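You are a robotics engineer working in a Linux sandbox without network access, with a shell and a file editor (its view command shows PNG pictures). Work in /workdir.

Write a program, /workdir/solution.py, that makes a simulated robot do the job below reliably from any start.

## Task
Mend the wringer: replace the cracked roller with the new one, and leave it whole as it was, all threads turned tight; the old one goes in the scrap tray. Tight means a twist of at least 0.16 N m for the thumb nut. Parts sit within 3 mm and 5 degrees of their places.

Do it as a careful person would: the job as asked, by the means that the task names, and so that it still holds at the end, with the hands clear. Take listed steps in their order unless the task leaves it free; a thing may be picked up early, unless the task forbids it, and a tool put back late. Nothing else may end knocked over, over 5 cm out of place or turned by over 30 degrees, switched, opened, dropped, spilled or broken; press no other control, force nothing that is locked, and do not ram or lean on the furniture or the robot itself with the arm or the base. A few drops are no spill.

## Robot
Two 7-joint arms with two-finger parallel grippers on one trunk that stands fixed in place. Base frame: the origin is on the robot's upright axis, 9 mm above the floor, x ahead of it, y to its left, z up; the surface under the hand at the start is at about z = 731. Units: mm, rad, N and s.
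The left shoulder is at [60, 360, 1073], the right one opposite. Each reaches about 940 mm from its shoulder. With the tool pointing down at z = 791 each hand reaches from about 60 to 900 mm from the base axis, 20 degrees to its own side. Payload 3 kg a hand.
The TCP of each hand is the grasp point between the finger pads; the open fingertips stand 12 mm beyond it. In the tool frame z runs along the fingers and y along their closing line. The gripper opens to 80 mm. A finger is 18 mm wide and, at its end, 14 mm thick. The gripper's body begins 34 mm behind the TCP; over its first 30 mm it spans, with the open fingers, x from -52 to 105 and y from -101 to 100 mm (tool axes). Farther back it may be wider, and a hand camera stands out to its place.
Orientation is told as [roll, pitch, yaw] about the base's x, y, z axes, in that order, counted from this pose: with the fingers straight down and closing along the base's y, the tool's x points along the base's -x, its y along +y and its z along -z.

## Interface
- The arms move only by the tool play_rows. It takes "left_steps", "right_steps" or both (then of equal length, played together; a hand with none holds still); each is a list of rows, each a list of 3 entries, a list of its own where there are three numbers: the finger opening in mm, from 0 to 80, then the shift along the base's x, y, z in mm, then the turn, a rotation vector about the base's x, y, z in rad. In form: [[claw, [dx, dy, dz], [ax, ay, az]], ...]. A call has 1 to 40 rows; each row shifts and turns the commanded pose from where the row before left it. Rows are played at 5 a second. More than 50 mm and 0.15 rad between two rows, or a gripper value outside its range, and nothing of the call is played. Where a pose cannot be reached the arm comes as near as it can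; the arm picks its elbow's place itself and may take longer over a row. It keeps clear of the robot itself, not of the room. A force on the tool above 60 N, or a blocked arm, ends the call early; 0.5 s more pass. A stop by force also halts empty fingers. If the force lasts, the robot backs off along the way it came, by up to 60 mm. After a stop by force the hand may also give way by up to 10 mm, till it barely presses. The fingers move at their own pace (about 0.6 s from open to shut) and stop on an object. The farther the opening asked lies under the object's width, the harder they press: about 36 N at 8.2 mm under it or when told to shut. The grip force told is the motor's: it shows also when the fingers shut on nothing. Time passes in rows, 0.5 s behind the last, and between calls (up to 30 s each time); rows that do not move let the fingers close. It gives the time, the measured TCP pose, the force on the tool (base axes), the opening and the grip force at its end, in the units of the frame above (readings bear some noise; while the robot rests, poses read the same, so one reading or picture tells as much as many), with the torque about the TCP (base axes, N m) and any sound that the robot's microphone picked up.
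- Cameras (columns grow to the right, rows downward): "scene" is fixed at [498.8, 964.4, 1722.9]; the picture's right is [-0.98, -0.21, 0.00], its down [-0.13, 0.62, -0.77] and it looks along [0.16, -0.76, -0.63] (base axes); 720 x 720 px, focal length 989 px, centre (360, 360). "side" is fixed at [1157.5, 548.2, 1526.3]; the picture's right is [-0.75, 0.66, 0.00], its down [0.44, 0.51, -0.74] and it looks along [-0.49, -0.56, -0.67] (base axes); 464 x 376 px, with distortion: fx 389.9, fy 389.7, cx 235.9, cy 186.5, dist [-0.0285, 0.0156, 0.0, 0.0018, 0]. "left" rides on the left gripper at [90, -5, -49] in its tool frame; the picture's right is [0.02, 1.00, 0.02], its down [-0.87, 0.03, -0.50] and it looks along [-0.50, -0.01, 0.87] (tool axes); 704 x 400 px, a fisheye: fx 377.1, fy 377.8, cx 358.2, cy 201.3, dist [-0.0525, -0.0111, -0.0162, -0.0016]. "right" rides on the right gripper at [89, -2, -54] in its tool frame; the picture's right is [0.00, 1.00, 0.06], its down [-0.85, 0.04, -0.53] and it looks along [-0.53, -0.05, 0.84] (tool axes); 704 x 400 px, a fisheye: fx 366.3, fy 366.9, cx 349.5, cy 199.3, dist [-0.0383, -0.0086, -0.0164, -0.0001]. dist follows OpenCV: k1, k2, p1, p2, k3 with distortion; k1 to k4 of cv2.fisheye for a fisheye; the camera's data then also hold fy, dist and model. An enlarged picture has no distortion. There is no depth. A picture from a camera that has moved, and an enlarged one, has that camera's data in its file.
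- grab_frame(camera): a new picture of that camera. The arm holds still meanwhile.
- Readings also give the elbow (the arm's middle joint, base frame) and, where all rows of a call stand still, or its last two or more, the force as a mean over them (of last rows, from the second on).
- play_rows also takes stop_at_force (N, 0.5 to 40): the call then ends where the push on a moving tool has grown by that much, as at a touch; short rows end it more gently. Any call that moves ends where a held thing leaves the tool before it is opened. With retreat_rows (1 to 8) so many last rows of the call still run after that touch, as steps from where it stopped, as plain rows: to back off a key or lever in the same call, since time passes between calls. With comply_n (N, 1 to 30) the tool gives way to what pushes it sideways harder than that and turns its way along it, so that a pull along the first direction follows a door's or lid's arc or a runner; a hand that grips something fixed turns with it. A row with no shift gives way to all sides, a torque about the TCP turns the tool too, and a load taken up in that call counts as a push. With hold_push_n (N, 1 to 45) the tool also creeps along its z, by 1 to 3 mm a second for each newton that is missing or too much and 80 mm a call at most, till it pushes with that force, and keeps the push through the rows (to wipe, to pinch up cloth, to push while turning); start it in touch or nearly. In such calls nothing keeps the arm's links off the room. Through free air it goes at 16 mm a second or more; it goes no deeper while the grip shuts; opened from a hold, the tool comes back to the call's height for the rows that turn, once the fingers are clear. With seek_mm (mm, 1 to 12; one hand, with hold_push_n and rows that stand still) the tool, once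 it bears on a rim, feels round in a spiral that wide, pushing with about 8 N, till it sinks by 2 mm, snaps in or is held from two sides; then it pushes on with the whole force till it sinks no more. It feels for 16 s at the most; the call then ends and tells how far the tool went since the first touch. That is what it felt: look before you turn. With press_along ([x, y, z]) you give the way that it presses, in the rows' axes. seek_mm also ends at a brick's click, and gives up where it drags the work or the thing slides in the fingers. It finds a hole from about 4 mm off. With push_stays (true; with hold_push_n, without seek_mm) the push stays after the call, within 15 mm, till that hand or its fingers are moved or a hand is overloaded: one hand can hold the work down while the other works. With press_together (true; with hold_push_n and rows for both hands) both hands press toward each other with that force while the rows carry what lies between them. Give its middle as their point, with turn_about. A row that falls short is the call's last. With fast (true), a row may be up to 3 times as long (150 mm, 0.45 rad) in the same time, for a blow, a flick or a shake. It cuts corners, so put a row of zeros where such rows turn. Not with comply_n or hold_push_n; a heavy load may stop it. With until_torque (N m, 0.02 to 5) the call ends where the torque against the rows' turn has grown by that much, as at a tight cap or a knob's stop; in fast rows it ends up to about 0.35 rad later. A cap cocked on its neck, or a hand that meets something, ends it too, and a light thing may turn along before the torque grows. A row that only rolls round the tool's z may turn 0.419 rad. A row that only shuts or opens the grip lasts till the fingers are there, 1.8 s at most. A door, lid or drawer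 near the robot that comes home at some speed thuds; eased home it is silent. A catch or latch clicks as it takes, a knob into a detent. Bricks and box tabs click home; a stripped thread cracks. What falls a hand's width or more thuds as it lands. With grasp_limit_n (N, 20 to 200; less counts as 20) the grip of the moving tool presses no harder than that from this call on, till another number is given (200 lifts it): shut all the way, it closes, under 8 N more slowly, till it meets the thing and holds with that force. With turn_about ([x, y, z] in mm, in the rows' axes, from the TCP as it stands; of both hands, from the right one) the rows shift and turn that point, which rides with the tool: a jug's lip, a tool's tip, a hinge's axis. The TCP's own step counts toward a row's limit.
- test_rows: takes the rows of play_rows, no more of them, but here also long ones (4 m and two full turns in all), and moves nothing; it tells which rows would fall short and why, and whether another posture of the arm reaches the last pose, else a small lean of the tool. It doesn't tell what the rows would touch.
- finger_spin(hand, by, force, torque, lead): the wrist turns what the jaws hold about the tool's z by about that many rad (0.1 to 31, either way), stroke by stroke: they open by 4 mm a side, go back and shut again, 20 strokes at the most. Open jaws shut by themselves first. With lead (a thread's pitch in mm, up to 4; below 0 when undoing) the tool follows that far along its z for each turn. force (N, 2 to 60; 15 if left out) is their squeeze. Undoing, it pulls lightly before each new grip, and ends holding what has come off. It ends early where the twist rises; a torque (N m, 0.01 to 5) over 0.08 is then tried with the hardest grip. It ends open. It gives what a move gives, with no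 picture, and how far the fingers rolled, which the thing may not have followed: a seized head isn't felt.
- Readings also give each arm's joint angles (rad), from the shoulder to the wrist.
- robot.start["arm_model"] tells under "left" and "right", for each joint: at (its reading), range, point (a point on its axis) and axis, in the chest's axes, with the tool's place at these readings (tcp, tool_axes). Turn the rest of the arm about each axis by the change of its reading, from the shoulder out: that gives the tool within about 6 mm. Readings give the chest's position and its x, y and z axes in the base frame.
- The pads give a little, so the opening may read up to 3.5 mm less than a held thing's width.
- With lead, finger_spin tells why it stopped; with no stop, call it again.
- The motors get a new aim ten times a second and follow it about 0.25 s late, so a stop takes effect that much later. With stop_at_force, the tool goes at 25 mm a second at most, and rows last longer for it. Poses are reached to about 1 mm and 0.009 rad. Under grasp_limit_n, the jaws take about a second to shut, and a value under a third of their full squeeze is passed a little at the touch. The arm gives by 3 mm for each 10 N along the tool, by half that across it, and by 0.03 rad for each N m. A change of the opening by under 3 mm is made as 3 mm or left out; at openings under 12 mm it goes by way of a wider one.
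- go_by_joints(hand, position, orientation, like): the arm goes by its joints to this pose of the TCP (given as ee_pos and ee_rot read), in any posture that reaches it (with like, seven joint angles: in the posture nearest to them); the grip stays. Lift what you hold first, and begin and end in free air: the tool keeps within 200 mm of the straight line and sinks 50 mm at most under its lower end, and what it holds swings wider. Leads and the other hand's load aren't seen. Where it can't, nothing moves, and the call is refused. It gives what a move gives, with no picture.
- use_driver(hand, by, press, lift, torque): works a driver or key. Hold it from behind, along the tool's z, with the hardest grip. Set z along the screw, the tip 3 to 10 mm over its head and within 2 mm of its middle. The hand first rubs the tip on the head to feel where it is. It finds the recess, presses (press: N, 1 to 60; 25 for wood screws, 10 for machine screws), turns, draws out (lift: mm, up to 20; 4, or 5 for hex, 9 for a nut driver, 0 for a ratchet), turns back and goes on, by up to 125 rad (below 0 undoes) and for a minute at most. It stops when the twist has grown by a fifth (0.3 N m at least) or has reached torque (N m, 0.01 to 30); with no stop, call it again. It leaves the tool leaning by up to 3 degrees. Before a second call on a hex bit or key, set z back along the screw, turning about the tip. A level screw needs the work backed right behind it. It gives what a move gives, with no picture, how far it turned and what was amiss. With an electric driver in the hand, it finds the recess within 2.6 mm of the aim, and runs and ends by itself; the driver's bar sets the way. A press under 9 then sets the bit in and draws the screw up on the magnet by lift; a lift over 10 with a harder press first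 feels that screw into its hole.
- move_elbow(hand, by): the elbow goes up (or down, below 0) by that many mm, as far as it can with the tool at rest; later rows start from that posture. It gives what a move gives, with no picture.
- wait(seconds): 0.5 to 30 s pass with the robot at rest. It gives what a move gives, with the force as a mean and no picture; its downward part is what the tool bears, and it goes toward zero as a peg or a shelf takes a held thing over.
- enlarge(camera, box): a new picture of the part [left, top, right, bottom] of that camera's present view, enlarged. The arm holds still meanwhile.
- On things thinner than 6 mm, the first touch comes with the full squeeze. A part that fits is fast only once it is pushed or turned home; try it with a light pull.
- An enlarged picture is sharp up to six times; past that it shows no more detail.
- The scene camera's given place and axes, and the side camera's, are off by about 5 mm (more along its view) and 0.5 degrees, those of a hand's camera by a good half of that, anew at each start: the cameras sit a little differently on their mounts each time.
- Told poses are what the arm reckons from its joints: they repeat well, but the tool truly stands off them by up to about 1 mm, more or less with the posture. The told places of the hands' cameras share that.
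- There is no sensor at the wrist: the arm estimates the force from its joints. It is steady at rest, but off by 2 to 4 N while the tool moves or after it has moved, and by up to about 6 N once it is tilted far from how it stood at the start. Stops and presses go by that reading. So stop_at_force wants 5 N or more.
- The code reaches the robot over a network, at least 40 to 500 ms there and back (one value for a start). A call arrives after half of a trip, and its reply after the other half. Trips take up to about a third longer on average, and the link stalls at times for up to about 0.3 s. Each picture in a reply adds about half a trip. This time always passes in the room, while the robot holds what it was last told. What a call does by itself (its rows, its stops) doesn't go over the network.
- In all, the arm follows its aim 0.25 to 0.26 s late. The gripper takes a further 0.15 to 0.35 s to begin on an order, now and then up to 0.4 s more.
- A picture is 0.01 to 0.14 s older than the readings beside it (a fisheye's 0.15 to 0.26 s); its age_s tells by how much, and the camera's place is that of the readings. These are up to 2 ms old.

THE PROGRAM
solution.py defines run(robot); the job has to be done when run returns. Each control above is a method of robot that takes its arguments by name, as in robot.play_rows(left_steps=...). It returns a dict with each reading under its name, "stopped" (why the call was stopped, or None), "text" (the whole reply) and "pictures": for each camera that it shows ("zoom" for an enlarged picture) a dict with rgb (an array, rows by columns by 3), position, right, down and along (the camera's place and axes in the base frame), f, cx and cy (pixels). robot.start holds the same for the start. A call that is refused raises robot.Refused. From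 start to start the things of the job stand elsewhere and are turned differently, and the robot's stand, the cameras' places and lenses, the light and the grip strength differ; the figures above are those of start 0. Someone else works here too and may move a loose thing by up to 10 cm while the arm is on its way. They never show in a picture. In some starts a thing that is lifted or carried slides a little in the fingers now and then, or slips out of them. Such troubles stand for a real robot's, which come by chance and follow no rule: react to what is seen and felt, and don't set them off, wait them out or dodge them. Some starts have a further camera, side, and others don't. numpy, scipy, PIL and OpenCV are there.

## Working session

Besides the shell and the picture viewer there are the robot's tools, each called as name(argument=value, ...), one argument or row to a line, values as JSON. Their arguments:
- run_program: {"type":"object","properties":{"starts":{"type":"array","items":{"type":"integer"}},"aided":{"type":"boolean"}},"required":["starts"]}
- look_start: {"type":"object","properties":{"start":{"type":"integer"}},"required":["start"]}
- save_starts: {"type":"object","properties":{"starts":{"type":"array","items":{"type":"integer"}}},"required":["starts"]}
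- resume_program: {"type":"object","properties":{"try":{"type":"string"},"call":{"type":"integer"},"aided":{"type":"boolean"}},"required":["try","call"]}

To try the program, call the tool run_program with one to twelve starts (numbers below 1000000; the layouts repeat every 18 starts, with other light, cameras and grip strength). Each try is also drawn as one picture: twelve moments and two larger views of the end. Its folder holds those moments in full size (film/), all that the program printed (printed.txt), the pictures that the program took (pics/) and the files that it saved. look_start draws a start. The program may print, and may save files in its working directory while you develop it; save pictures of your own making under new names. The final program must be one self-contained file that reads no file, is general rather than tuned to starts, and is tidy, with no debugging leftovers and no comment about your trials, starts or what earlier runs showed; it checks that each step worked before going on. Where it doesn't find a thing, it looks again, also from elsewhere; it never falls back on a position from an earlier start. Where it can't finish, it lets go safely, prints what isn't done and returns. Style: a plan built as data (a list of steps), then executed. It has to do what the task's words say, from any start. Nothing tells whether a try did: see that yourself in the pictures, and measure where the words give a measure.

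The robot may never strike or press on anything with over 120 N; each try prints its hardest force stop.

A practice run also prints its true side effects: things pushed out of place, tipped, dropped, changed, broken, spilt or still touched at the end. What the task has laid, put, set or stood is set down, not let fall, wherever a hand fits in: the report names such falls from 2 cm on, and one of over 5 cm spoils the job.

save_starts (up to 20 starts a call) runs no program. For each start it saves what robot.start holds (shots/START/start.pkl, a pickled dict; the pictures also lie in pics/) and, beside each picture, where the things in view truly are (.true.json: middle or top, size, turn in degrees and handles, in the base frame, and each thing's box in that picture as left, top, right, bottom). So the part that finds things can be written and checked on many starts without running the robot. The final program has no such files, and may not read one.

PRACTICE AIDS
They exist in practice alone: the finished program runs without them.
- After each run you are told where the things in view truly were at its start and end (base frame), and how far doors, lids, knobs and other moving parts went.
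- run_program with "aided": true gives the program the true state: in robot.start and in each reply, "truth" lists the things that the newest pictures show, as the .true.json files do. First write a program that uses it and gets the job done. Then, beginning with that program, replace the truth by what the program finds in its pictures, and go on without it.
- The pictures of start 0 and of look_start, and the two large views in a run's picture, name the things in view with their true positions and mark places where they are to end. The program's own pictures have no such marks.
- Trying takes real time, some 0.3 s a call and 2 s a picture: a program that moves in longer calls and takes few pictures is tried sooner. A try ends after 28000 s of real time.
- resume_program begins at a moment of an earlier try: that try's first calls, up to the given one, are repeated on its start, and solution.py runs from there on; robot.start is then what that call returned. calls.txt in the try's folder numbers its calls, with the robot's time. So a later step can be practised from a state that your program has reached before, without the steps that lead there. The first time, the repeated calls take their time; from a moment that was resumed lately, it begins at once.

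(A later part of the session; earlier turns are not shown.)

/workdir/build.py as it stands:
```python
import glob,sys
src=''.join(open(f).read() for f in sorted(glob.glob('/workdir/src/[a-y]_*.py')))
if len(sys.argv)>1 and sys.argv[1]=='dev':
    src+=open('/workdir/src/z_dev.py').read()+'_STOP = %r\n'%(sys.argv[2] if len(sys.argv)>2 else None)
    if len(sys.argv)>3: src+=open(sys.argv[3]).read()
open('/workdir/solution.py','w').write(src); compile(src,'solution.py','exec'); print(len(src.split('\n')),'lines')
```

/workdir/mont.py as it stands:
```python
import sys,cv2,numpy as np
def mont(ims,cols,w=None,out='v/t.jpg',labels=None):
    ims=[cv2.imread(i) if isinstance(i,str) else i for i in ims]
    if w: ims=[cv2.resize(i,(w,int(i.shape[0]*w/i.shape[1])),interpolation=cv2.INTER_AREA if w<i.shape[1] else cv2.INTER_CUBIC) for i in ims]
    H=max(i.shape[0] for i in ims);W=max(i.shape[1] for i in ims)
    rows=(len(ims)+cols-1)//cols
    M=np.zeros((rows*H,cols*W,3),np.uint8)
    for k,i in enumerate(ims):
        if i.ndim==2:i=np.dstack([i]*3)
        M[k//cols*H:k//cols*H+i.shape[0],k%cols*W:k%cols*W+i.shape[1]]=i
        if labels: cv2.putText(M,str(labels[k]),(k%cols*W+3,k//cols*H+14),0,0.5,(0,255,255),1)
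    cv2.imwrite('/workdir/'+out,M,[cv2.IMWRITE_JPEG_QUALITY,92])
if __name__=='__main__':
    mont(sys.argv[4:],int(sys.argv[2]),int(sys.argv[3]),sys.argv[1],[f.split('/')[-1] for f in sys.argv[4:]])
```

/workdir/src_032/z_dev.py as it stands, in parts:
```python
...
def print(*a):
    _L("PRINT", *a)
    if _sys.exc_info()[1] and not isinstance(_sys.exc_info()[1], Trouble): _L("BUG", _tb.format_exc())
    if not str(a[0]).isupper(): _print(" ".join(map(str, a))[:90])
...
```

```bash
cd /workdir; for s in 144 147; do grep grab_frame runs/032_start$s/calls.txt | tr '\n' ';'; echo; done; tail -3 solution.py | cut -c1-120
```

```text
52 89.6 s grab_frame;59 100.3 s grab_frame;229 453.6 s grab_frame;243 484.1 s grab_frame;297 589.4 s grab_frame;319 638.6 s grab_frame;340 684.2 s grab_frame;
54 96.1 s grab_frame;59 103.6 s grab_frame;177 368.5 s grab_frame;187 390.4 s grab_frame;250 498.4 s grab_frame;270 542.8 s grab_frame;292 588.4 s grab_frame;
PATIENCE = 500
def _run(robot):
    job = _restore(robot, _BLOB); _body(job); _go_on(job, 'install right block')
```

resume_program(
  try="032_start144",
  call=297,
)

```text
start 144: the program ran to its end; ended at 760 s after 87 calls; force stops 0; side effects: none; picture: runs/037_start144/film.png
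truly, at the start (base frame, mm): new roller middle [792.0, 205.0, 749.0], turned -101.0 degrees; bearing block middle [792.0, -29.0, 867.0], turned -96.0 degrees; bearing block middle [769.0, -252.0, 867.0], turned -96.0 degrees; pressure bar middle [780.0, -141.0, 897.0], turned -96.0 degrees; thumb nut middle [795.0, 1.0, 910.0], turned -96.0 degrees; thumb nut middle [765.0, -282.0, 910.0], turned -96.0 degrees; cracked roller middle [780.0, -141.0, 839.0], turned -96.0 degrees; scrap tray top [601.0, -423.0, 735.0], turned -106.0 degrees; scrap tray middle [601.0, -423.0, 745.0], turned -106.0 degrees
truly, at the end (base frame, mm): new roller middle [781.0, -141.0, 839.0], turned -96.0 degrees; bearing block middle [792.0, -29.0, 867.0], turned -96.0 degrees; bearing block middle [768.0, -253.0, 867.0], turned -96.0 degrees; pressure bar middle [620.0, -55.0, 738.0], turned -96.0 degrees; thumb nut middle [675.0, 5.0, 737.0], turned 77.0 degrees; thumb nut middle [653.0, -214.0, 737.0], turned -5.0 degrees; cracked roller middle [586.0, -425.0, 754.0], turned -105.0 degrees; scrap tray top [601.0, -423.0, 735.0], turned -106.0 degrees; scrap tray middle [601.0, -423.0, 745.0], turned -106.0 degrees
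truly, parts that move: wringer crank turns from 0 (shut) to 360 (open) degrees: -0 at the start, -0 to -0 on the way, -0 at the end
install right block: the fingers met something over the right block
install right block: the fingers met something over the right block
```

```bash
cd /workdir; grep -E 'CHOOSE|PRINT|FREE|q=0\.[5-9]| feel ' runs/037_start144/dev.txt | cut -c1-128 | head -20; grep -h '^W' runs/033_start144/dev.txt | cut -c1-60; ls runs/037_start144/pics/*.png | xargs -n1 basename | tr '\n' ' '
```

```text
CHOOSE_GRASP right block right [0.   0.   8.46 0.   0.   0.  ] True
FIT 4 fit_lying right block q=0.60 d=[ 0.   -0.35 -3.38] [-12.27   0.     0.  ] at [ 791.7  -444.93  744.79]  0.4s
CHOOSE_GRASP right block right [  4.5    0.   -14.93   1.21   1.21   1.21] False
 c13 t617.3 r 10 feel [806.6, -440.6, 782.2] [0.0, -0.001, 1.785] F [-0.5, 0.4, -0.8] Tz -0.02 w 60.9 0.1 J [-0.6  1.2  0.8  1.2
PRINT install right block: the fingers met something over the right block
 c16 t621.9 r 9 feel [806.0, -440.9, 822.6] [0.0, -0.001, 1.785] F [-1.0, -1.0, -1.5] Tz -0.11 w 74.8 0.0 J [-0.6  1.1  0.8  1.2
CHOOSE_GRASP right block right [  4.5    0.   -14.93   0.98   1.34   0.98] False
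 c21 t630.1 r 10 feel [806.1, -442.3, 773.8] [0.002, -0.002, 1.473] F [0.2, -0.6, -0.5] Tz -0.08 w 63.8 0.0 J [-0.6  1.2  0.7  1
PRINT install right block: the fingers met something over the right block
 c24 t634.7 r 9 feel [805.2, -442.1, 814.0] [0.002, -0.002, 1.473] F [-0.7, -0.9, -0.8] Tz -0.07 w 78.0 0.1 J [-0.6  1.1  0.7  1
CHOOSE_GRASP right block right [  4.5    0.   -14.93   1.43   1.05   1.43] False
 c29 t644.3 r 10 feel [806.5, -440.7, 749.5] [-0.002, 0.005, 2.102] F [0.2, -1.5, 1.2] Tz -0.02 w 63.8 0.0 J [-0.6  1.3  0.8  1.
 c32 t648.5 r 5 feel [806.3, -441.2, 769.4] [-0.002, 0.005, 2.1] F [0.5, -1.1, -1.2] Tz -0.06 w 47.3 48.9 J [-0.6  1.2  0.8  1.2
FREE_PLACE right block [ 741.22 -489.44  744.79    1.02   -1.32    1.02]
 c34 t656.6 r 17 feel [747.7, -474.9, 784.3] [-0.002, 0.012, 2.884] F [-1.5, -1.2, 0.1] Tz -0.04 w 47.3 49.0 J [-0.9  1.1  0.9  
 c37 t662.4 r 20 feel [747.9, -475.5, 749.5] [-0.002, 0.012, 2.884] F [-0.5, -1.0, 0.3] Tz -0.1 w 47.3 48.5 J [-0.8  1.2  0.9  1
FIT 21 fit_lying right block q=0.58 d=[ 0.   -2.3   1.96] [-2.69  0.    0.  ] at [ 741.14 -487.75  744.79]  0.4s
CHOOSE_GRASP right block right [4.5  0.   1.5  0.   1.05 0.  ] False
 c50 t689.8 r 10 feel [740.6, -487.9, 748.8] [0.002, -0.525, 1.023] F [-0.8, -1.1, 0.8] Tz -0.06 w 42.0 0.0 J [-1.   1.2  0.8  1
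FIT 32 check_grip right block q=0.94 d=[-0.9   0.35 -3.81] [ 0. -0.  0.] at [ 742.34 -484.35  743.89]  0.4s
W [ 780.26 -141.04  731.73] 84.04068375044943 k 0.9331 [-4.6
341_right.png 345_zoom.png 348_right.png 349_zoom.png 353_zoom.png 361_zoom.png 369_zoom.png 374_zoom.png 379_zoom.png 386_right.png 387_zoom.png 391_zoom.png 396_zoom.png 402_zoom.png 409_right.png 410_zoom.png 416_zoom.png 420_zoom.png 424_zoom.png 429_zoom.png 
```

```bash
cd /workdir; grep -E '^ c(13|21) ' runs/037_start144/dev.txt | cut -c140-420; grep 'FREE_PLACE bar' runs/033_start144/dev.txt; python mont.py v/a.jpg 3 420 runs/037_start144/pics/{348_right,353_zoom,369_zoom}.png
```

```text
-1.5] stopped in row 3 (right hand): the force on the tool changed by as much as was asked; the commanded pose now lies on the row's line, as far along as the tool got
  -1.2] stopped in row 5 (right hand): the force on the tool changed by as much as was asked; the commanded pose now lies on the row's line, as far along as the tool got
FREE_PLACE bar [615.   -55.   738.72   0.     0.     1.47]
```

View /workdir/v/a.jpg

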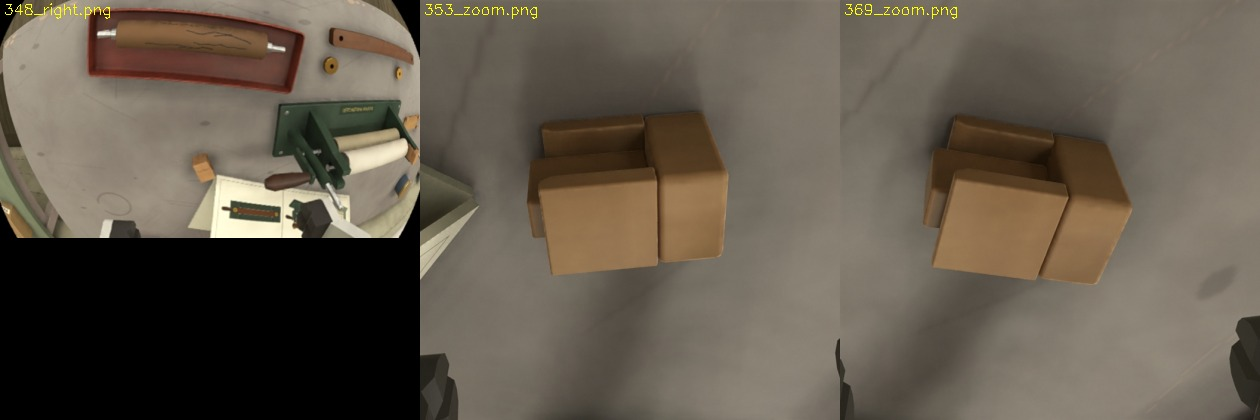

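```bash
cd /workdir && python build.py && awk 'length>120{print FILENAME": "FNR}' solution.py; grep -nEi 'truth|pickle|open\(|debug|trial|earlier run|start [0-9]|TODO|_L\(' solution.py; rm -rf src_038; cp -r src src_038 && cp solution.py final_038.py && md5sum solution.py
```

```text
1720 lines
f9dea837f7dfaeb9d946d909e8000142  solution.py
```

run_program(
  starts=[149,150,151,152,153,154,155,156,157,158,159,160],
)

```text
start 149: the program ran to its end; ended at 876 s after 398 calls; force stops 0; side effects: none; picture: runs/038_start149/film.png
truly, at the start (base frame, mm): new roller middle [675.0, 173.0, 758.0], turned -108.0 degrees; bearing block middle [770.0, 44.0, 870.0], turned -90.0 degrees; bearing block middle [770.0, -181.0, 870.0], turned -90.0 degrees; pressure bar middle [770.0, -69.0, 900.0], turned -90.0 degrees; thumb nut middle [770.0, 74.0, 913.0], turned -90.0 degrees; thumb nut middle [770.0, -211.0, 913.0], turned -90.0 degrees; cracked roller middle [770.0, -69.0, 842.0], turned -90.0 degrees; scrap tray top [631.0, -365.0, 738.0], turned -104.0 degrees; scrap tray middle [631.0, -365.0, 748.0], turned -104.0 degrees; wringer crank middle [770.0, -86.0, 808.0], turned to -0.0 degrees (shut 0.0, open 360.0); roller cradle middle [666.0, 144.0, 740.0], turned -108.0 degrees
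truly, at the end (base frame, mm): new roller middle [771.0, -68.0, 842.0], turned -90.0 degrees; bearing block middle [770.0, 44.0, 870.0], turned -90.0 degrees; bearing block middle [770.0, -182.0, 870.0], turned -90.0 degrees; pressure bar middle [769.0, -69.0, 899.0], turned -90.0 degrees; thumb nut middle [770.0, 74.0, 913.0], turned 159.0 degrees; thumb nut middle [770.0, -211.0, 913.0], turned 174.0 degrees; cracked roller middle [632.0, -367.0, 757.0], turned -104.0 degrees; scrap tray top [632.0, -365.0, 738.0], turned -104.0 degrees; scrap tray middle [632.0, -365.0, 748.0], turned -104.0 degrees
truly, parts that move: wringer crank turns from 0 (shut) to 360 (open) degrees: -0 at the start, -0 to -0 on the way, -0 at the end
The wringer is mended.

start 150: the program ran to its end; ended at 840 s after 413 calls; force stops 0; side effects: none; picture: runs/038_start150/film.png
truly, at the start (base frame, mm): new roller middle [620.0, 297.0, 765.0], turned -100.0 degrees; bearing block middle [784.0, 83.0, 876.0], turned -95.0 degrees; bearing block middle [765.0, -138.0, 876.0], turned -95.0 degrees; pressure bar middle [774.0, -28.0, 905.0], turned -95.0 degrees; thumb nut middle [786.0, 113.0, 918.0], turned -95.0 degrees; thumb nut middle [762.0, -168.0, 918.0], turned -95.0 degrees; cracked roller middle [774.0, -28.0, 848.0], turned -95.0 degrees; scrap tray top [582.0, -293.0, 744.0], turned -98.0 degrees; roller cradle middle [620.0, 297.0, 747.0], turned -100.0 degrees; scrap tray middle [582.0, -293.0, 755.0], turned -98.0 degrees
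truly, at the end (base frame, mm): new roller middle [775.0, -28.0, 848.0], turned -95.0 degrees; bearing block middle [783.0, 83.0, 875.0], turned -95.0 degrees; bearing block middle [764.0, -139.0, 875.0], turned -95.0 degrees; pressure bar middle [773.0, -28.0, 904.0], turned -95.0 degrees; thumb nut middle [786.0, 113.0, 918.0], turned -60.0 degrees; thumb nut middle [762.0, -168.0, 918.0], turned -98.0 degrees; cracked roller middle [583.0, -294.0, 763.0], turned -98.0 degrees; scrap tray top [583.0, -293.0, 745.0], turned -98.0 degrees; scrap tray middle [583.0, -293.0, 755.0], turned -98.0 degrees; roller cradle middle [620.0, 297.0, 747.0], turned -100.0 degrees
truly, parts that move: wringer crank turns from 0 (shut) to 360 (open) degrees: -0 at the start, -0 to -0 on the way, -0 at the end
The wringer is mended.

start 151: the program ran to its end; ended at 916 s after 408 calls; force stops 0; side effects: none; picture: runs/038_start151/film.png
truly, at the start (base frame, mm): new roller middle [634.0, 213.0, 757.0], turned -118.0 degrees; bearing block middle [767.0, 132.0, 876.0], turned -86.0 degrees; bearing block middle [783.0, -105.0, 876.0], turned -86.0 degrees; pressure bar middle [775.0, 13.0, 907.0], turned -86.0 degrees; thumb nut middle [765.0, 164.0, 921.0], turned -86.0 degrees; thumb nut middle [786.0, -137.0, 921.0], turned -86.0 degrees; cracked roller middle [775.0, 13.0, 846.0], turned -86.0 degrees; scrap tray top [650.0, -269.0, 736.0], turned -99.0 degrees; scrap tray middle [650.0, -269.0, 747.0], turned -99.0 degrees; wringer crank middle [776.0, -5.0, 810.0], turned to -0.0 degrees (shut 0.0, open 360.0)
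truly, at the end (base frame, mm): new roller middle [775.0, 13.0, 846.0], turned -86.0 degrees; bearing block middle [767.0, 132.0, 876.0], turned -86.0 degrees; bearing block middle [784.0, -106.0, 876.0], turned -86.0 degrees; pressure bar middle [775.0, 13.0, 907.0], turned -86.0 degrees; thumb nut middle [765.0, 164.0, 921.0], turned -156.0 degrees; thumb nut middle [786.0, -137.0, 921.0], turned -176.0 degrees; cracked roller middle [651.0, -271.0, 756.0], turned -98.0 degrees; scrap tray top [651.0, -269.0, 736.0], turned -99.0 degrees
truly, parts that move: wringer crank turns from 0 (shut) to 360 (open) degrees: -0 at the start, -0 to -0 on the way, -0 at the end
The wringer is mended.

start 152: the program ran to its end; ended at 914 s after 465 calls; force stops 0; side effects: none; picture: runs/038_start152/film.png
truly, at the start (base frame, mm): new roller middle [664.0, 202.0, 760.0], turned -93.0 degrees; bearing block middle [793.0, -29.0, 877.0], turned -96.0 degrees; bearing block middle [767.0, -263.0, 877.0], turned -96.0 degrees; pressure bar middle [780.0, -146.0, 908.0], turned -96.0 degrees; thumb nut middle [797.0, 2.0, 922.0], turned -96.0 degrees; thumb nut middle [764.0, -295.0, 922.0], turned -96.0 degrees; cracked roller middle [780.0, -146.0, 848.0], turned -96.0 degrees; scrap tray top [617.0, -420.0, 738.0], turned -100.0 degrees; wringer crank middle [778.0, -164.0, 812.0], turned to -0.0 degrees (shut 0.0, open 360.0); scrap tray middle [617.0, -420.0, 749.0], turned -100.0 degrees
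truly, at the end (base frame, mm): new roller middle [780.0, -147.0, 848.0], turned -96.0 degrees; bearing block middle [794.0, -29.0, 877.0], turned -96.0 degrees; bearing block middle [768.0, -264.0, 877.0], turned -96.0 degrees; pressure bar middle [781.0, -147.0, 908.0], turned -96.0 degrees; thumb nut middle [797.0, 2.0, 922.0], turned -91.0 degrees; thumb nut middle [764.0, -295.0, 922.0], turned -102.0 degrees; cracked roller middle [615.0, -425.0, 758.0], turned -101.0 degrees; scrap tray top [617.0, -420.0, 738.0], turned -100.0 degrees; scrap tray middle [617.0, -420.0, 749.0], turned -100.0 degrees
truly, parts that move: wringer crank turns from 0 (shut) to 360 (open) degrees: -0 at the start, -0 to -0 on the way, -0 at the end
The wringer is mended.

start 153: the program ran to its end; ended at 913 s after 460 calls; force stops 0; side effects: none; picture: runs/038_start153/film.png
truly, at the start (base frame, mm): new roller middle [724.0, 217.0, 750.0], turned -84.0 degrees; bearing block middle [770.0, -43.0, 874.0], turned -97.0 degrees; bearing block middle [742.0, -277.0, 874.0], turned -97.0 degrees; pressure bar middle [756.0, -160.0, 905.0], turned -97.0 degrees; thumb nut middle [774.0, -12.0, 920.0], turned -97.0 degrees; thumb nut middle [738.0, -309.0, 920.0], turned -97.0 degrees; cracked roller middle [756.0, -160.0, 845.0], turned -97.0 degrees; scrap tray top [595.0, -419.0, 735.0], turned -79.0 degrees; scrap tray middle [595.0, -419.0, 746.0], turned -79.0 degrees; wringer crank middle [754.0, -178.0, 809.0], turned to -0.0 degrees (shut 0.0, open 360.0)
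truly, at the end (base frame, mm): new roller middle [757.0, -161.0, 845.0], turned -97.0 degrees; bearing block middle [770.0, -44.0, 874.0], turned -97.0 degrees; bearing block middle [742.0, -278.0, 874.0], turned -97.0 degrees; pressure bar middle [756.0, -161.0, 905.0], turned -97.0 degrees; thumb nut middle [774.0, -12.0, 920.0], turned -101.0 degrees; thumb nut middle [738.0, -309.0, 920.0], turned -170.0 degrees; cracked roller middle [594.0, -423.0, 755.0], turned -79.0 degrees; scrap tray top [595.0, -419.0, 735.0], turned -79.0 degrees; scrap tray middle [595.0, -419.0, 746.0], turned -79.0 degrees
truly, parts that move: wringer crank turns from 0 (shut) to 360 (open) degrees: -0 at the start, -0 to -0 on the way, -0 at the end
install new roller: it slipped out of the fingers
The wringer is mended.

start 154: the program ran to its end; ended at 1004 s after 413 calls; force stops 0; side effects: none; picture: runs/038_start154/film.png
truly, at the start (base frame, mm): new roller middle [656.0, 313.0, 753.0], turned -88.0 degrees; bearing block middle [763.0, 165.0, 871.0], turned -83.0 degrees; bearing block middle [790.0, -60.0, 871.0], turned -83.0 degrees; pressure bar middle [776.0, 52.0, 901.0], turned -83.0 degrees; thumb nut middle [760.0, 195.0, 915.0], turned -83.0 degrees; thumb nut middle [793.0, -90.0, 915.0], turned -83.0 degrees; cracked roller middle [776.0, 52.0, 843.0], turned -83.0 degrees; scrap tray top [656.0, -242.0, 738.0], turned -88.0 degrees
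truly, at the end (base frame, mm): new roller middle [777.0, 53.0, 843.0], turned -83.0 degrees; bearing block middle [764.0, 165.0, 871.0], turned -83.0 degrees; bearing block middle [790.0, -61.0, 871.0], turned -83.0 degrees; pressure bar middle [777.0, 53.0, 901.0], turned -83.0 degrees; thumb nut middle [760.0, 195.0, 915.0], turned -23.0 degrees; thumb nut middle [793.0, -90.0, 915.0], turned 39.0 degrees; cracked roller middle [656.0, -244.0, 757.0], turned -89.0 degrees; scrap tray top [656.0, -242.0, 738.0], turned -88.0 degrees; roller cradle middle [585.0, 286.0, 740.0], turned -89.0 degrees
truly, parts that move: wringer crank turns from 0 (shut) to 360 (open) degrees: -0 at the start, -0 to -0 on the way, -0 at the end
The wringer is mended.

start 155: the program ran to its end; ended at 1083 s after 503 calls; force stops 0; side effects: none; picture: runs/038_start155/film.png
truly, at the start (base frame, mm): new roller middle [708.0, 208.0, 755.0], turned -107.0 degrees; bearing block middle [775.0, 2.0, 870.0], turned -94.0 degrees; bearing block middle [760.0, -222.0, 870.0], turned -94.0 degrees; pressure bar middle [768.0, -110.0, 899.0], turned -94.0 degrees; thumb nut middle [777.0, 32.0, 913.0], turned -94.0 degrees; thumb nut middle [758.0, -252.0, 913.0], turned -94.0 degrees; cracked roller middle [768.0, -110.0, 842.0], turned -94.0 degrees; scrap tray top [615.0, -373.0, 737.0], turned -105.0 degrees; wringer crank middle [766.0, -127.0, 807.0], turned to -0.0 degrees (shut 0.0, open 360.0); roller cradle middle [751.0, 256.0, 739.0], turned -66.0 degrees
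truly, at the end (base frame, mm): new roller middle [768.0, -109.0, 841.0], turned -94.0 degrees; bearing block middle [775.0, 3.0, 869.0], turned -94.0 degrees; bearing block middle [760.0, -223.0, 869.0], turned -94.0 degrees; pressure bar middle [768.0, -111.0, 899.0], turned -94.0 degrees; thumb nut middle [777.0, 32.0, 913.0], turned 176.0 degrees; thumb nut middle [758.0, -252.0, 913.0], turned -87.0 degrees; cracked roller middle [621.0, -376.0, 756.0], turned -104.0 degrees; scrap tray top [615.0, -373.0, 737.0], turned -105.0 degrees; scrap tray middle [615.0, -373.0, 747.0], turned -105.0 degrees
truly, parts that move: wringer crank turns from 0 (shut) to 360 (open) degrees: -0 at the start, -0 to -0 on the way, -0 at the end
The wringer is mended.

start 156: the program ran to its end; ended at 915 s after 404 calls; force stops 0; side effects: none; picture: runs/038_start156/film.png
truly, at the start (base frame, mm): new roller middle [734.0, 388.0, 761.0], turned -109.0 degrees; bearing block middle [777.0, 130.0, 876.0], turned -84.0 degrees; bearing block middle [802.0, -96.0, 876.0], turned -84.0 degrees; pressure bar middle [789.0, 17.0, 906.0], turned -84.0 degrees; thumb nut middle [773.0, 160.0, 920.0], turned -84.0 degrees; thumb nut middle [805.0, -126.0, 920.0], turned -84.0 degrees; cracked roller middle [789.0, 17.0, 848.0], turned -84.0 degrees; scrap tray top [677.0, -268.0, 742.0], turned -91.0 degrees; scrap tray middle [677.0, -268.0, 753.0], turned -91.0 degrees
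truly, at the end (base frame, mm): new roller middle [790.0, 17.0, 848.0], turned -84.0 degrees; bearing block middle [776.0, 130.0, 876.0], turned -84.0 degrees; bearing block middle [802.0, -97.0, 876.0], turned -84.0 degrees; pressure bar middle [789.0, 17.0, 906.0], turned -84.0 degrees; thumb nut middle [773.0, 160.0, 920.0], turned -51.0 degrees; thumb nut middle [805.0, -126.0, 920.0], turned -41.0 degrees; cracked roller middle [677.0, -271.0, 761.0], turned -91.0 degrees; scrap tray top [677.0, -268.0, 742.0], turned -91.0 degrees
truly, parts that move: wringer crank turns from 0 (shut) to 360 (open) degrees: -0 at the start, -0 to -0 on the way, -0 at the end
The wringer is mended.

start 157: the program ran to its end; ended at 907 s after 412 calls; force stops 0; side effects: none; picture: runs/038_start157/film.png
truly, at the start (base frame, mm): new roller middle [304.0, 559.0, 768.0], turned -54.0 degrees; bearing block middle [563.0, 557.0, 878.0], turned -49.0 degrees; bearing block middle [708.0, 389.0, 878.0], turned -49.0 degrees; pressure bar middle [635.0, 473.0, 907.0], turned -49.0 degrees; thumb nut middle [544.0, 580.0, 921.0], turned -49.0 degrees; thumb nut middle [727.0, 366.0, 921.0], turned -49.0 degrees; cracked roller middle [635.0, 473.0, 850.0], turned -49.0 degrees; scrap tray top [707.0, 176.0, 747.0], turned -49.0 degrees; scrap tray middle [707.0, 176.0, 757.0], turned -49.0 degrees
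truly, at the end (base frame, mm): new roller middle [634.0, 473.0, 850.0], turned -49.0 degrees; bearing block middle [563.0, 557.0, 878.0], turned -49.0 degrees; bearing block middle [708.0, 388.0, 878.0], turned -49.0 degrees; pressure bar middle [635.0, 473.0, 907.0], turned -49.0 degrees; thumb nut middle [544.0, 580.0, 921.0], turned -117.0 degrees; thumb nut middle [727.0, 366.0, 921.0], turned -124.0 degrees; cracked roller middle [694.0, 190.0, 771.0], turned -49.0 degrees; scrap tray top [707.0, 176.0, 747.0], turned -49.0 degrees; roller cradle middle [304.0, 559.0, 750.0], turned -54.0 degrees; wringer crank middle [646.0, 460.0, 817.0], turned to -0.0 degrees (shut 0.0, open 360.0)
truly, parts that move: wringer crank turns from 0 (shut) to 360 (open) degrees: -0 at the start, -0 to -0 on the way, -0 at the end
The wringer is mended.

start 158: the program ran to its end; ended at 976 s after 432 calls; force stops 0; side effects: none; picture: runs/038_start158/film.png
truly, at the start (base frame, mm): new roller middle [684.0, 335.0, 772.0], turned -99.0 degrees; bearing block middle [783.0, 100.0, 889.0], turned -88.0 degrees; bearing block middle [793.0, -136.0, 889.0], turned -88.0 degrees; pressure bar middle [788.0, -18.0, 920.0], turned -88.0 degrees; thumb nut middle [782.0, 132.0, 934.0], turned -88.0 degrees; thumb nut middle [794.0, -167.0, 934.0], turned -88.0 degrees; cracked roller middle [788.0, -18.0, 860.0], turned -88.0 degrees; scrap tray top [655.0, -295.0, 750.0], turned -85.0 degrees; scrap tray middle [655.0, -295.0, 761.0], turned -85.0 degrees
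truly, at the end (base frame, mm): new roller middle [788.0, -17.0, 860.0], turned -87.0 degrees; bearing block middle [784.0, 101.0, 889.0], turned -88.0 degrees; bearing block middle [793.0, -136.0, 889.0], turned -88.0 degrees; pressure bar middle [788.0, -19.0, 920.0], turned -88.0 degrees; thumb nut middle [782.0, 132.0, 934.0], turned -70.0 degrees; thumb nut middle [794.0, -167.0, 934.0], turned -123.0 degrees; cracked roller middle [655.0, -299.0, 770.0], turned -86.0 degrees; scrap tray top [655.0, -294.0, 750.0], turned -85.0 degrees
truly, parts that move: wringer crank turns from 0 (shut) to 360 (open) degrees: -0 at the start, -0 to -0 on the way, -0 at the end
The wringer is mended.

start 159: the program ran to its end; ended at 1122 s after 487 calls; force stops 0; side effects: none; picture: runs/038_start159/film.png
truly, at the start (base frame, mm): new roller middle [680.0, 98.0, 774.0], turned -90.0 degrees; bearing block middle [779.0, -16.0, 888.0], turned -94.0 degrees; bearing block middle [761.0, -244.0, 888.0], turned -94.0 degrees; pressure bar middle [770.0, -130.0, 918.0], turned -94.0 degrees; thumb nut middle [781.0, 14.0, 932.0], turned -94.0 degrees; thumb nut middle [759.0, -274.0, 932.0], turned -94.0 degrees; cracked roller middle [770.0, -130.0, 859.0], turned -94.0 degrees; scrap tray top [615.0, -396.0, 753.0], turned -86.0 degrees
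truly, at the end (base frame, mm): new roller middle [769.0, -131.0, 859.0], turned -94.0 degrees; bearing block middle [779.0, -17.0, 888.0], turned -94.0 degrees; bearing block middle [761.0, -245.0, 888.0], turned -94.0 degrees; pressure bar middle [770.0, -131.0, 917.0], turned -95.0 degrees; thumb nut middle [781.0, 14.0, 932.0], turned -139.0 degrees; thumb nut middle [759.0, -274.0, 932.0], turned 147.0 degrees; cracked roller middle [601.0, -401.0, 772.0], turned -85.0 degrees; scrap tray top [615.0, -396.0, 753.0], turned -86.0 degrees; scrap tray middle [615.0, -396.0, 764.0], turned -86.0 degrees
truly, parts that move: wringer crank turns from 0 (shut) to 360 (open) degrees: -0 at the start, -0 to -0 on the way, -0 at the end
The wringer is mended.

start 160: the program ran to its end; ended at 1024 s after 434 calls; force stops 0; side effects: none; picture: runs/038_start160/film.png
truly, at the start (base frame, mm): new roller middle [733.0, 378.0, 762.0], turned -116.0 degrees; bearing block middle [775.0, 125.0, 879.0], turned -84.0 degrees; bearing block middle [797.0, -97.0, 879.0], turned -84.0 degrees; pressure bar middle [786.0, 14.0, 909.0], turned -84.0 degrees; thumb nut middle [773.0, 154.0, 922.0], turned -84.0 degrees; thumb nut middle [800.0, -127.0, 922.0], turned -84.0 degrees; cracked roller middle [786.0, 14.0, 852.0], turned -84.0 degrees; scrap tray top [671.0, -270.0, 748.0], turned -94.0 degrees; scrap tray middle [671.0, -270.0, 758.0], turned -94.0 degrees; wringer crank middle [788.0, -3.0, 817.0], turned to -0.0 degrees (shut 0.0, open 360.0)
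truly, at the end (base frame, mm): new roller middle [787.0, 14.0, 851.0], turned -84.0 degrees; bearing block middle [775.0, 125.0, 879.0], turned -84.0 degrees; bearing block middle [797.0, -98.0, 879.0], turned -84.0 degrees; pressure bar middle [786.0, 14.0, 908.0], turned -84.0 degrees; thumb nut middle [773.0, 154.0, 922.0], turned -143.0 degrees; thumb nut middle [800.0, -127.0, 922.0], turned -134.0 degrees; cracked roller middle [671.0, -272.0, 767.0], turned -94.0 degrees; scrap tray top [671.0, -270.0, 748.0], turned -94.0 degrees
truly, parts that move: wringer crank turns from 0 (shut) to 360 (open) degrees: -0 at the start, -0 to -0 on the way, -0 at the end
The wringer is mended.
```

```bash
cd /workdir && md5sum solution.py final_038.py && ls runs | tail -15 && cat runs/038_start157/printed.txt | tail -40 && grep -n "def scrap" -A70 src/f_job.py
```

```text
f9dea837f7dfaeb9d946d909e8000142  solution.py
f9dea837f7dfaeb9d946d909e8000142  final_038.py
038_start156
038_start157
038_start158
038_start159
038_start160
912_start0
912_start1
912_start11
912_start13
912_start14
912_start16
912_start3
912_start4
912_start7
912_start8
The wringer is mended.
630:    def scrap(self, part, attempt):
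631-        tray = self.parts["tray"]
632-        if attempt and not self.load:
633-            self.find(tray)
634-        floor = shift(z=TRAY_WALL * tray.scale + part.foot)
635-        self.assign(part, tray.pose @ floor)
636-        self.take_out(part, tray.pose @ floor)
637-        self.find(tray)
638-        _, pose = cheapest((cost + norm(aside) / 100, pose) for aside in box([-10, 0, 10], [-18, 0, 18], [0])
639-                           for cost, pose in [self.easiest(self.arm, part, tray.pose @ shift(*aside) @ floor,
640-                                                           inv(self.held), self.wringer.bulk)])
641-        if self.arm.strain(pose @ inv(self.held)) > 2:
642-            self.put_down()
643-            raise Trouble("the tray is out of reach")
644-        if self.set_down(pose, TRAY_HEIGHT + 33) > 8:
645-            tray.astray = True
646-            raise Trouble("the roller did not come down on the tray's floor")
647-        self.let_go()
648-        self.find(tray)
649-        if (np.abs(place(inv(tray.pose) @ part.pose))[:2] > [45, 35]).any():
650-            raise Trouble("the roller is not in the tray")
651-
652-    def install(self, part, attempt):
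653-        """Fetch the part and lower it into its seat; where it is blocked, try a little to either side."""
654-        self.take_out(part, part.seat)
655-        arm = self.arm
656-        _, seat = self.easiest(arm, part, part.seat, inv(self.held), self.wringer.bulk)
657-        self.go(raised(seat @ inv(self.held), part.entry + 22))
658-        aside = SWAY * self.wringer.pose[:3, attempt % 2]
659-        for offset in (0 * aside, aside, -aside):
660-            slide = gap(self.held_at_first, self.check_grip())
661-            if norm(slide[:3]) > 7 or norm(slide[3:]) > 0.12:
662-                break
663-            self.slide_in(shift(*offset) @ seat @ inv(self.held), part.entry)
664-            miss = gap(seat, arm.pose @ self.check_grip())
665-            if -6 < miss[2] < 2.8 and norm(miss[3:]) < (0.06 if part.end else 0.12):
666-                self.let_go()
667-                part.seated = True
668-                return
669-            arm.move(at_height(arm.aim, (seat @ inv(self.held))[2, 3] + part.entry + 18), pace=12)
670-        self.put_back()
671-        raise Trouble(f"the {part.name} does not go into its seat as it was held")
672-
673-    def slide_in(self, target, entry):
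674-        """Circle while sinking through the mouth of the guides, then go down till the load bears."""
675-        arm = self.arm
676-        target = arm.hover(target, entry + 7)
677-        circles = np.tile(ring(SWAY, 0, 8), (3, 1)) + np.linspace(entry + 2, entry - 3.5, 24)[:, None] * UP
678-        arm.play([raised(target, entry + 4)] + [shift(*point) @ target for point in circles], stop_at_force=16)
679-        for _ in range(2):
680-            arm.lower(target)
681-            if not 1.2 < arm.pose[2, 3] - target[2, 3] < entry / 2:
682-                break
683-
684-    def recover(self, attempt):
685-        """After trouble: free the hand. What fell near its seat may be back in it."""
686-        arm, part = self.arm, self.load
687-        if not arm.load_width:
688-            if part:
689-                pose, self.load = arm.pose @ self.held, None
690-                part.seated, part.astray = norm(gap(part.seat, pose)[:2]) < 140, True
691-                part.pose = part.resting(place(pose), turn(z=heading(pose)), self.wringer.bench)
692-            arm.jaws(min(80, arm.width + 14))
693-        arm.feel(arm.drawn_in(raised(arm.aim, 40)), force=20)
694-        if self.load and (self.source is not None or attempt == ATTEMPTS // 2):
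695-            self.put_back()
696-
697-    def stand_clear(self, _, attempt):
698-        """Leave whatever is still held on the bench, if need be where there is most room, and draw both hands back."""
699-        if self.load and attempt < 2:
700-            self.put_back()
```

View /workdir/runs/038_start157/film.png

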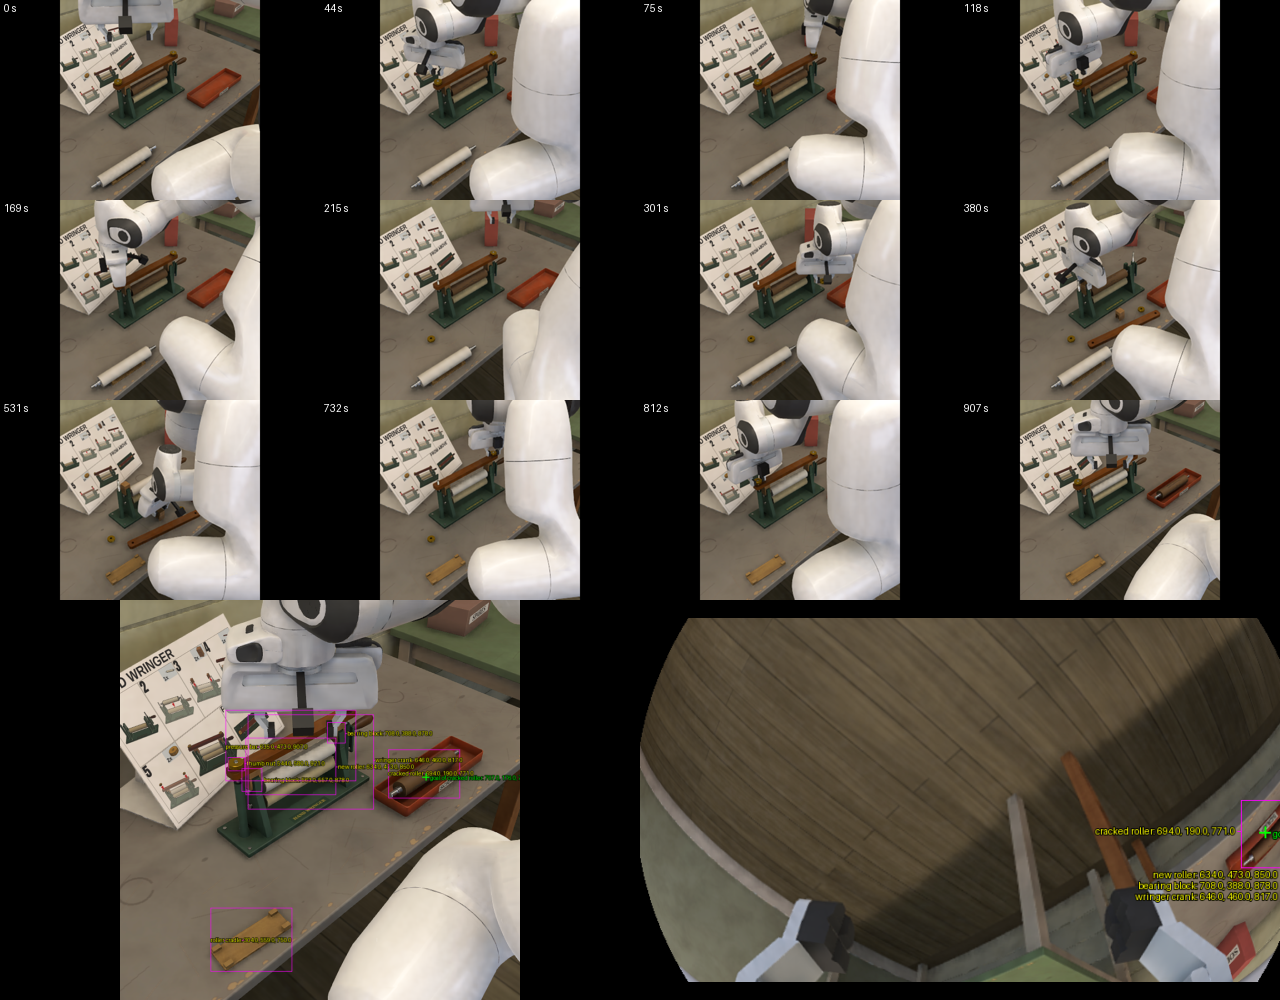

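```bash
cd /workdir && ls runs/038_start157 runs/038_start157/film && python -c "
from PIL import Image
import glob
f=sorted(glob.glob('runs/038_start157/film/*'))
for x in f: print(x, Image.open(x).size)
"; grep -n "TRAY" src/*.py | head -30; grep -n "def set_down" -A25 src/f_job.py
```

```text
runs/038_start157:
calls.txt
film
film.png
pics
printed.txt
solution.py

runs/038_start157/film:
00_0s.png
01_44s.png
02_75s.png
03_118s.png
04_169s.png
05_215s.png
06_301s.png
07_380s.png
08_531s.png
09_732s.png
10_812s.png
11_907s.png
runs/038_start157/film/00_0s.png (640, 400)
runs/038_start157/film/01_44s.png (640, 400)
runs/038_start157/film/02_75s.png (640, 400)
runs/038_start157/film/03_118s.png (640, 400)
runs/038_start157/film/04_169s.png (640, 400)
runs/038_start157/film/05_215s.png (640, 400)
runs/038_start157/film/06_301s.png (640, 400)
runs/038_start157/film/07_380s.png (640, 400)
runs/038_start157/film/08_531s.png (640, 400)
runs/038_start157/film/09_732s.png (640, 400)
runs/038_start157/film/10_812s.png (640, 400)
runs/038_start157/film/11_907s.png (640, 400)
src/c_parts.py:10:TRAY_LENGTH, TRAY_WIDTH, TRAY_HEIGHT, TRAY_WALL = 310.0, 100.0, 30.0, 4.0
src/c_parts.py:71:    return Shape([slab(TRAY_LENGTH, TRAY_WIDTH, 0, TRAY_HEIGHT, 8, 1.0)], [], is_red, tolerance=2.4)
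src/f_job.py:634:        floor = shift(z=TRAY_WALL * tray.scale + part.foot)
src/f_job.py:644:        if self.set_down(pose, TRAY_HEIGHT + 33) > 8:
459:    def set_down(self, pose, start=35):
460-        """Stand the load in this pose, by feel from the start's height on. Gives how much higher it came to bear."""
461-        self.go(raised(pose @ inv(self.held), start))
462-        self.arm.lower(pose @ inv(self.check_grip()))
463-        return (self.arm.pose @ self.held)[2, 3] - pose[2, 3]
464-
465-    def put_down(self):
466-        """Leave the load in a free place on the bench; in another, if that one turns out to be taken."""
467-        part = self.load
468-        for _ in range(2):
469-            pose = self.free_place()
470-            early = self.set_down(pose)
471-            if early < 7:
472-                break
473-            self.vacant[norm((FLOOR_PLAN - place(pose))[..., :2]) < 20] = False
474-        self.let_go()
475-        part.pose = shift(*(place(part.pose) - place(pose))[:2]) @ pose
476-        part.astray |= abs(early) > 7
477-        part.failures = []
478-
479-    def put_back(self):
480-        """Put a load down that has to be looked for before it is gripped anew."""
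481-        self.load.astray = True
482-        self.put_down()
483-
484-    # ------------------------------------------------------------ the nuts
```

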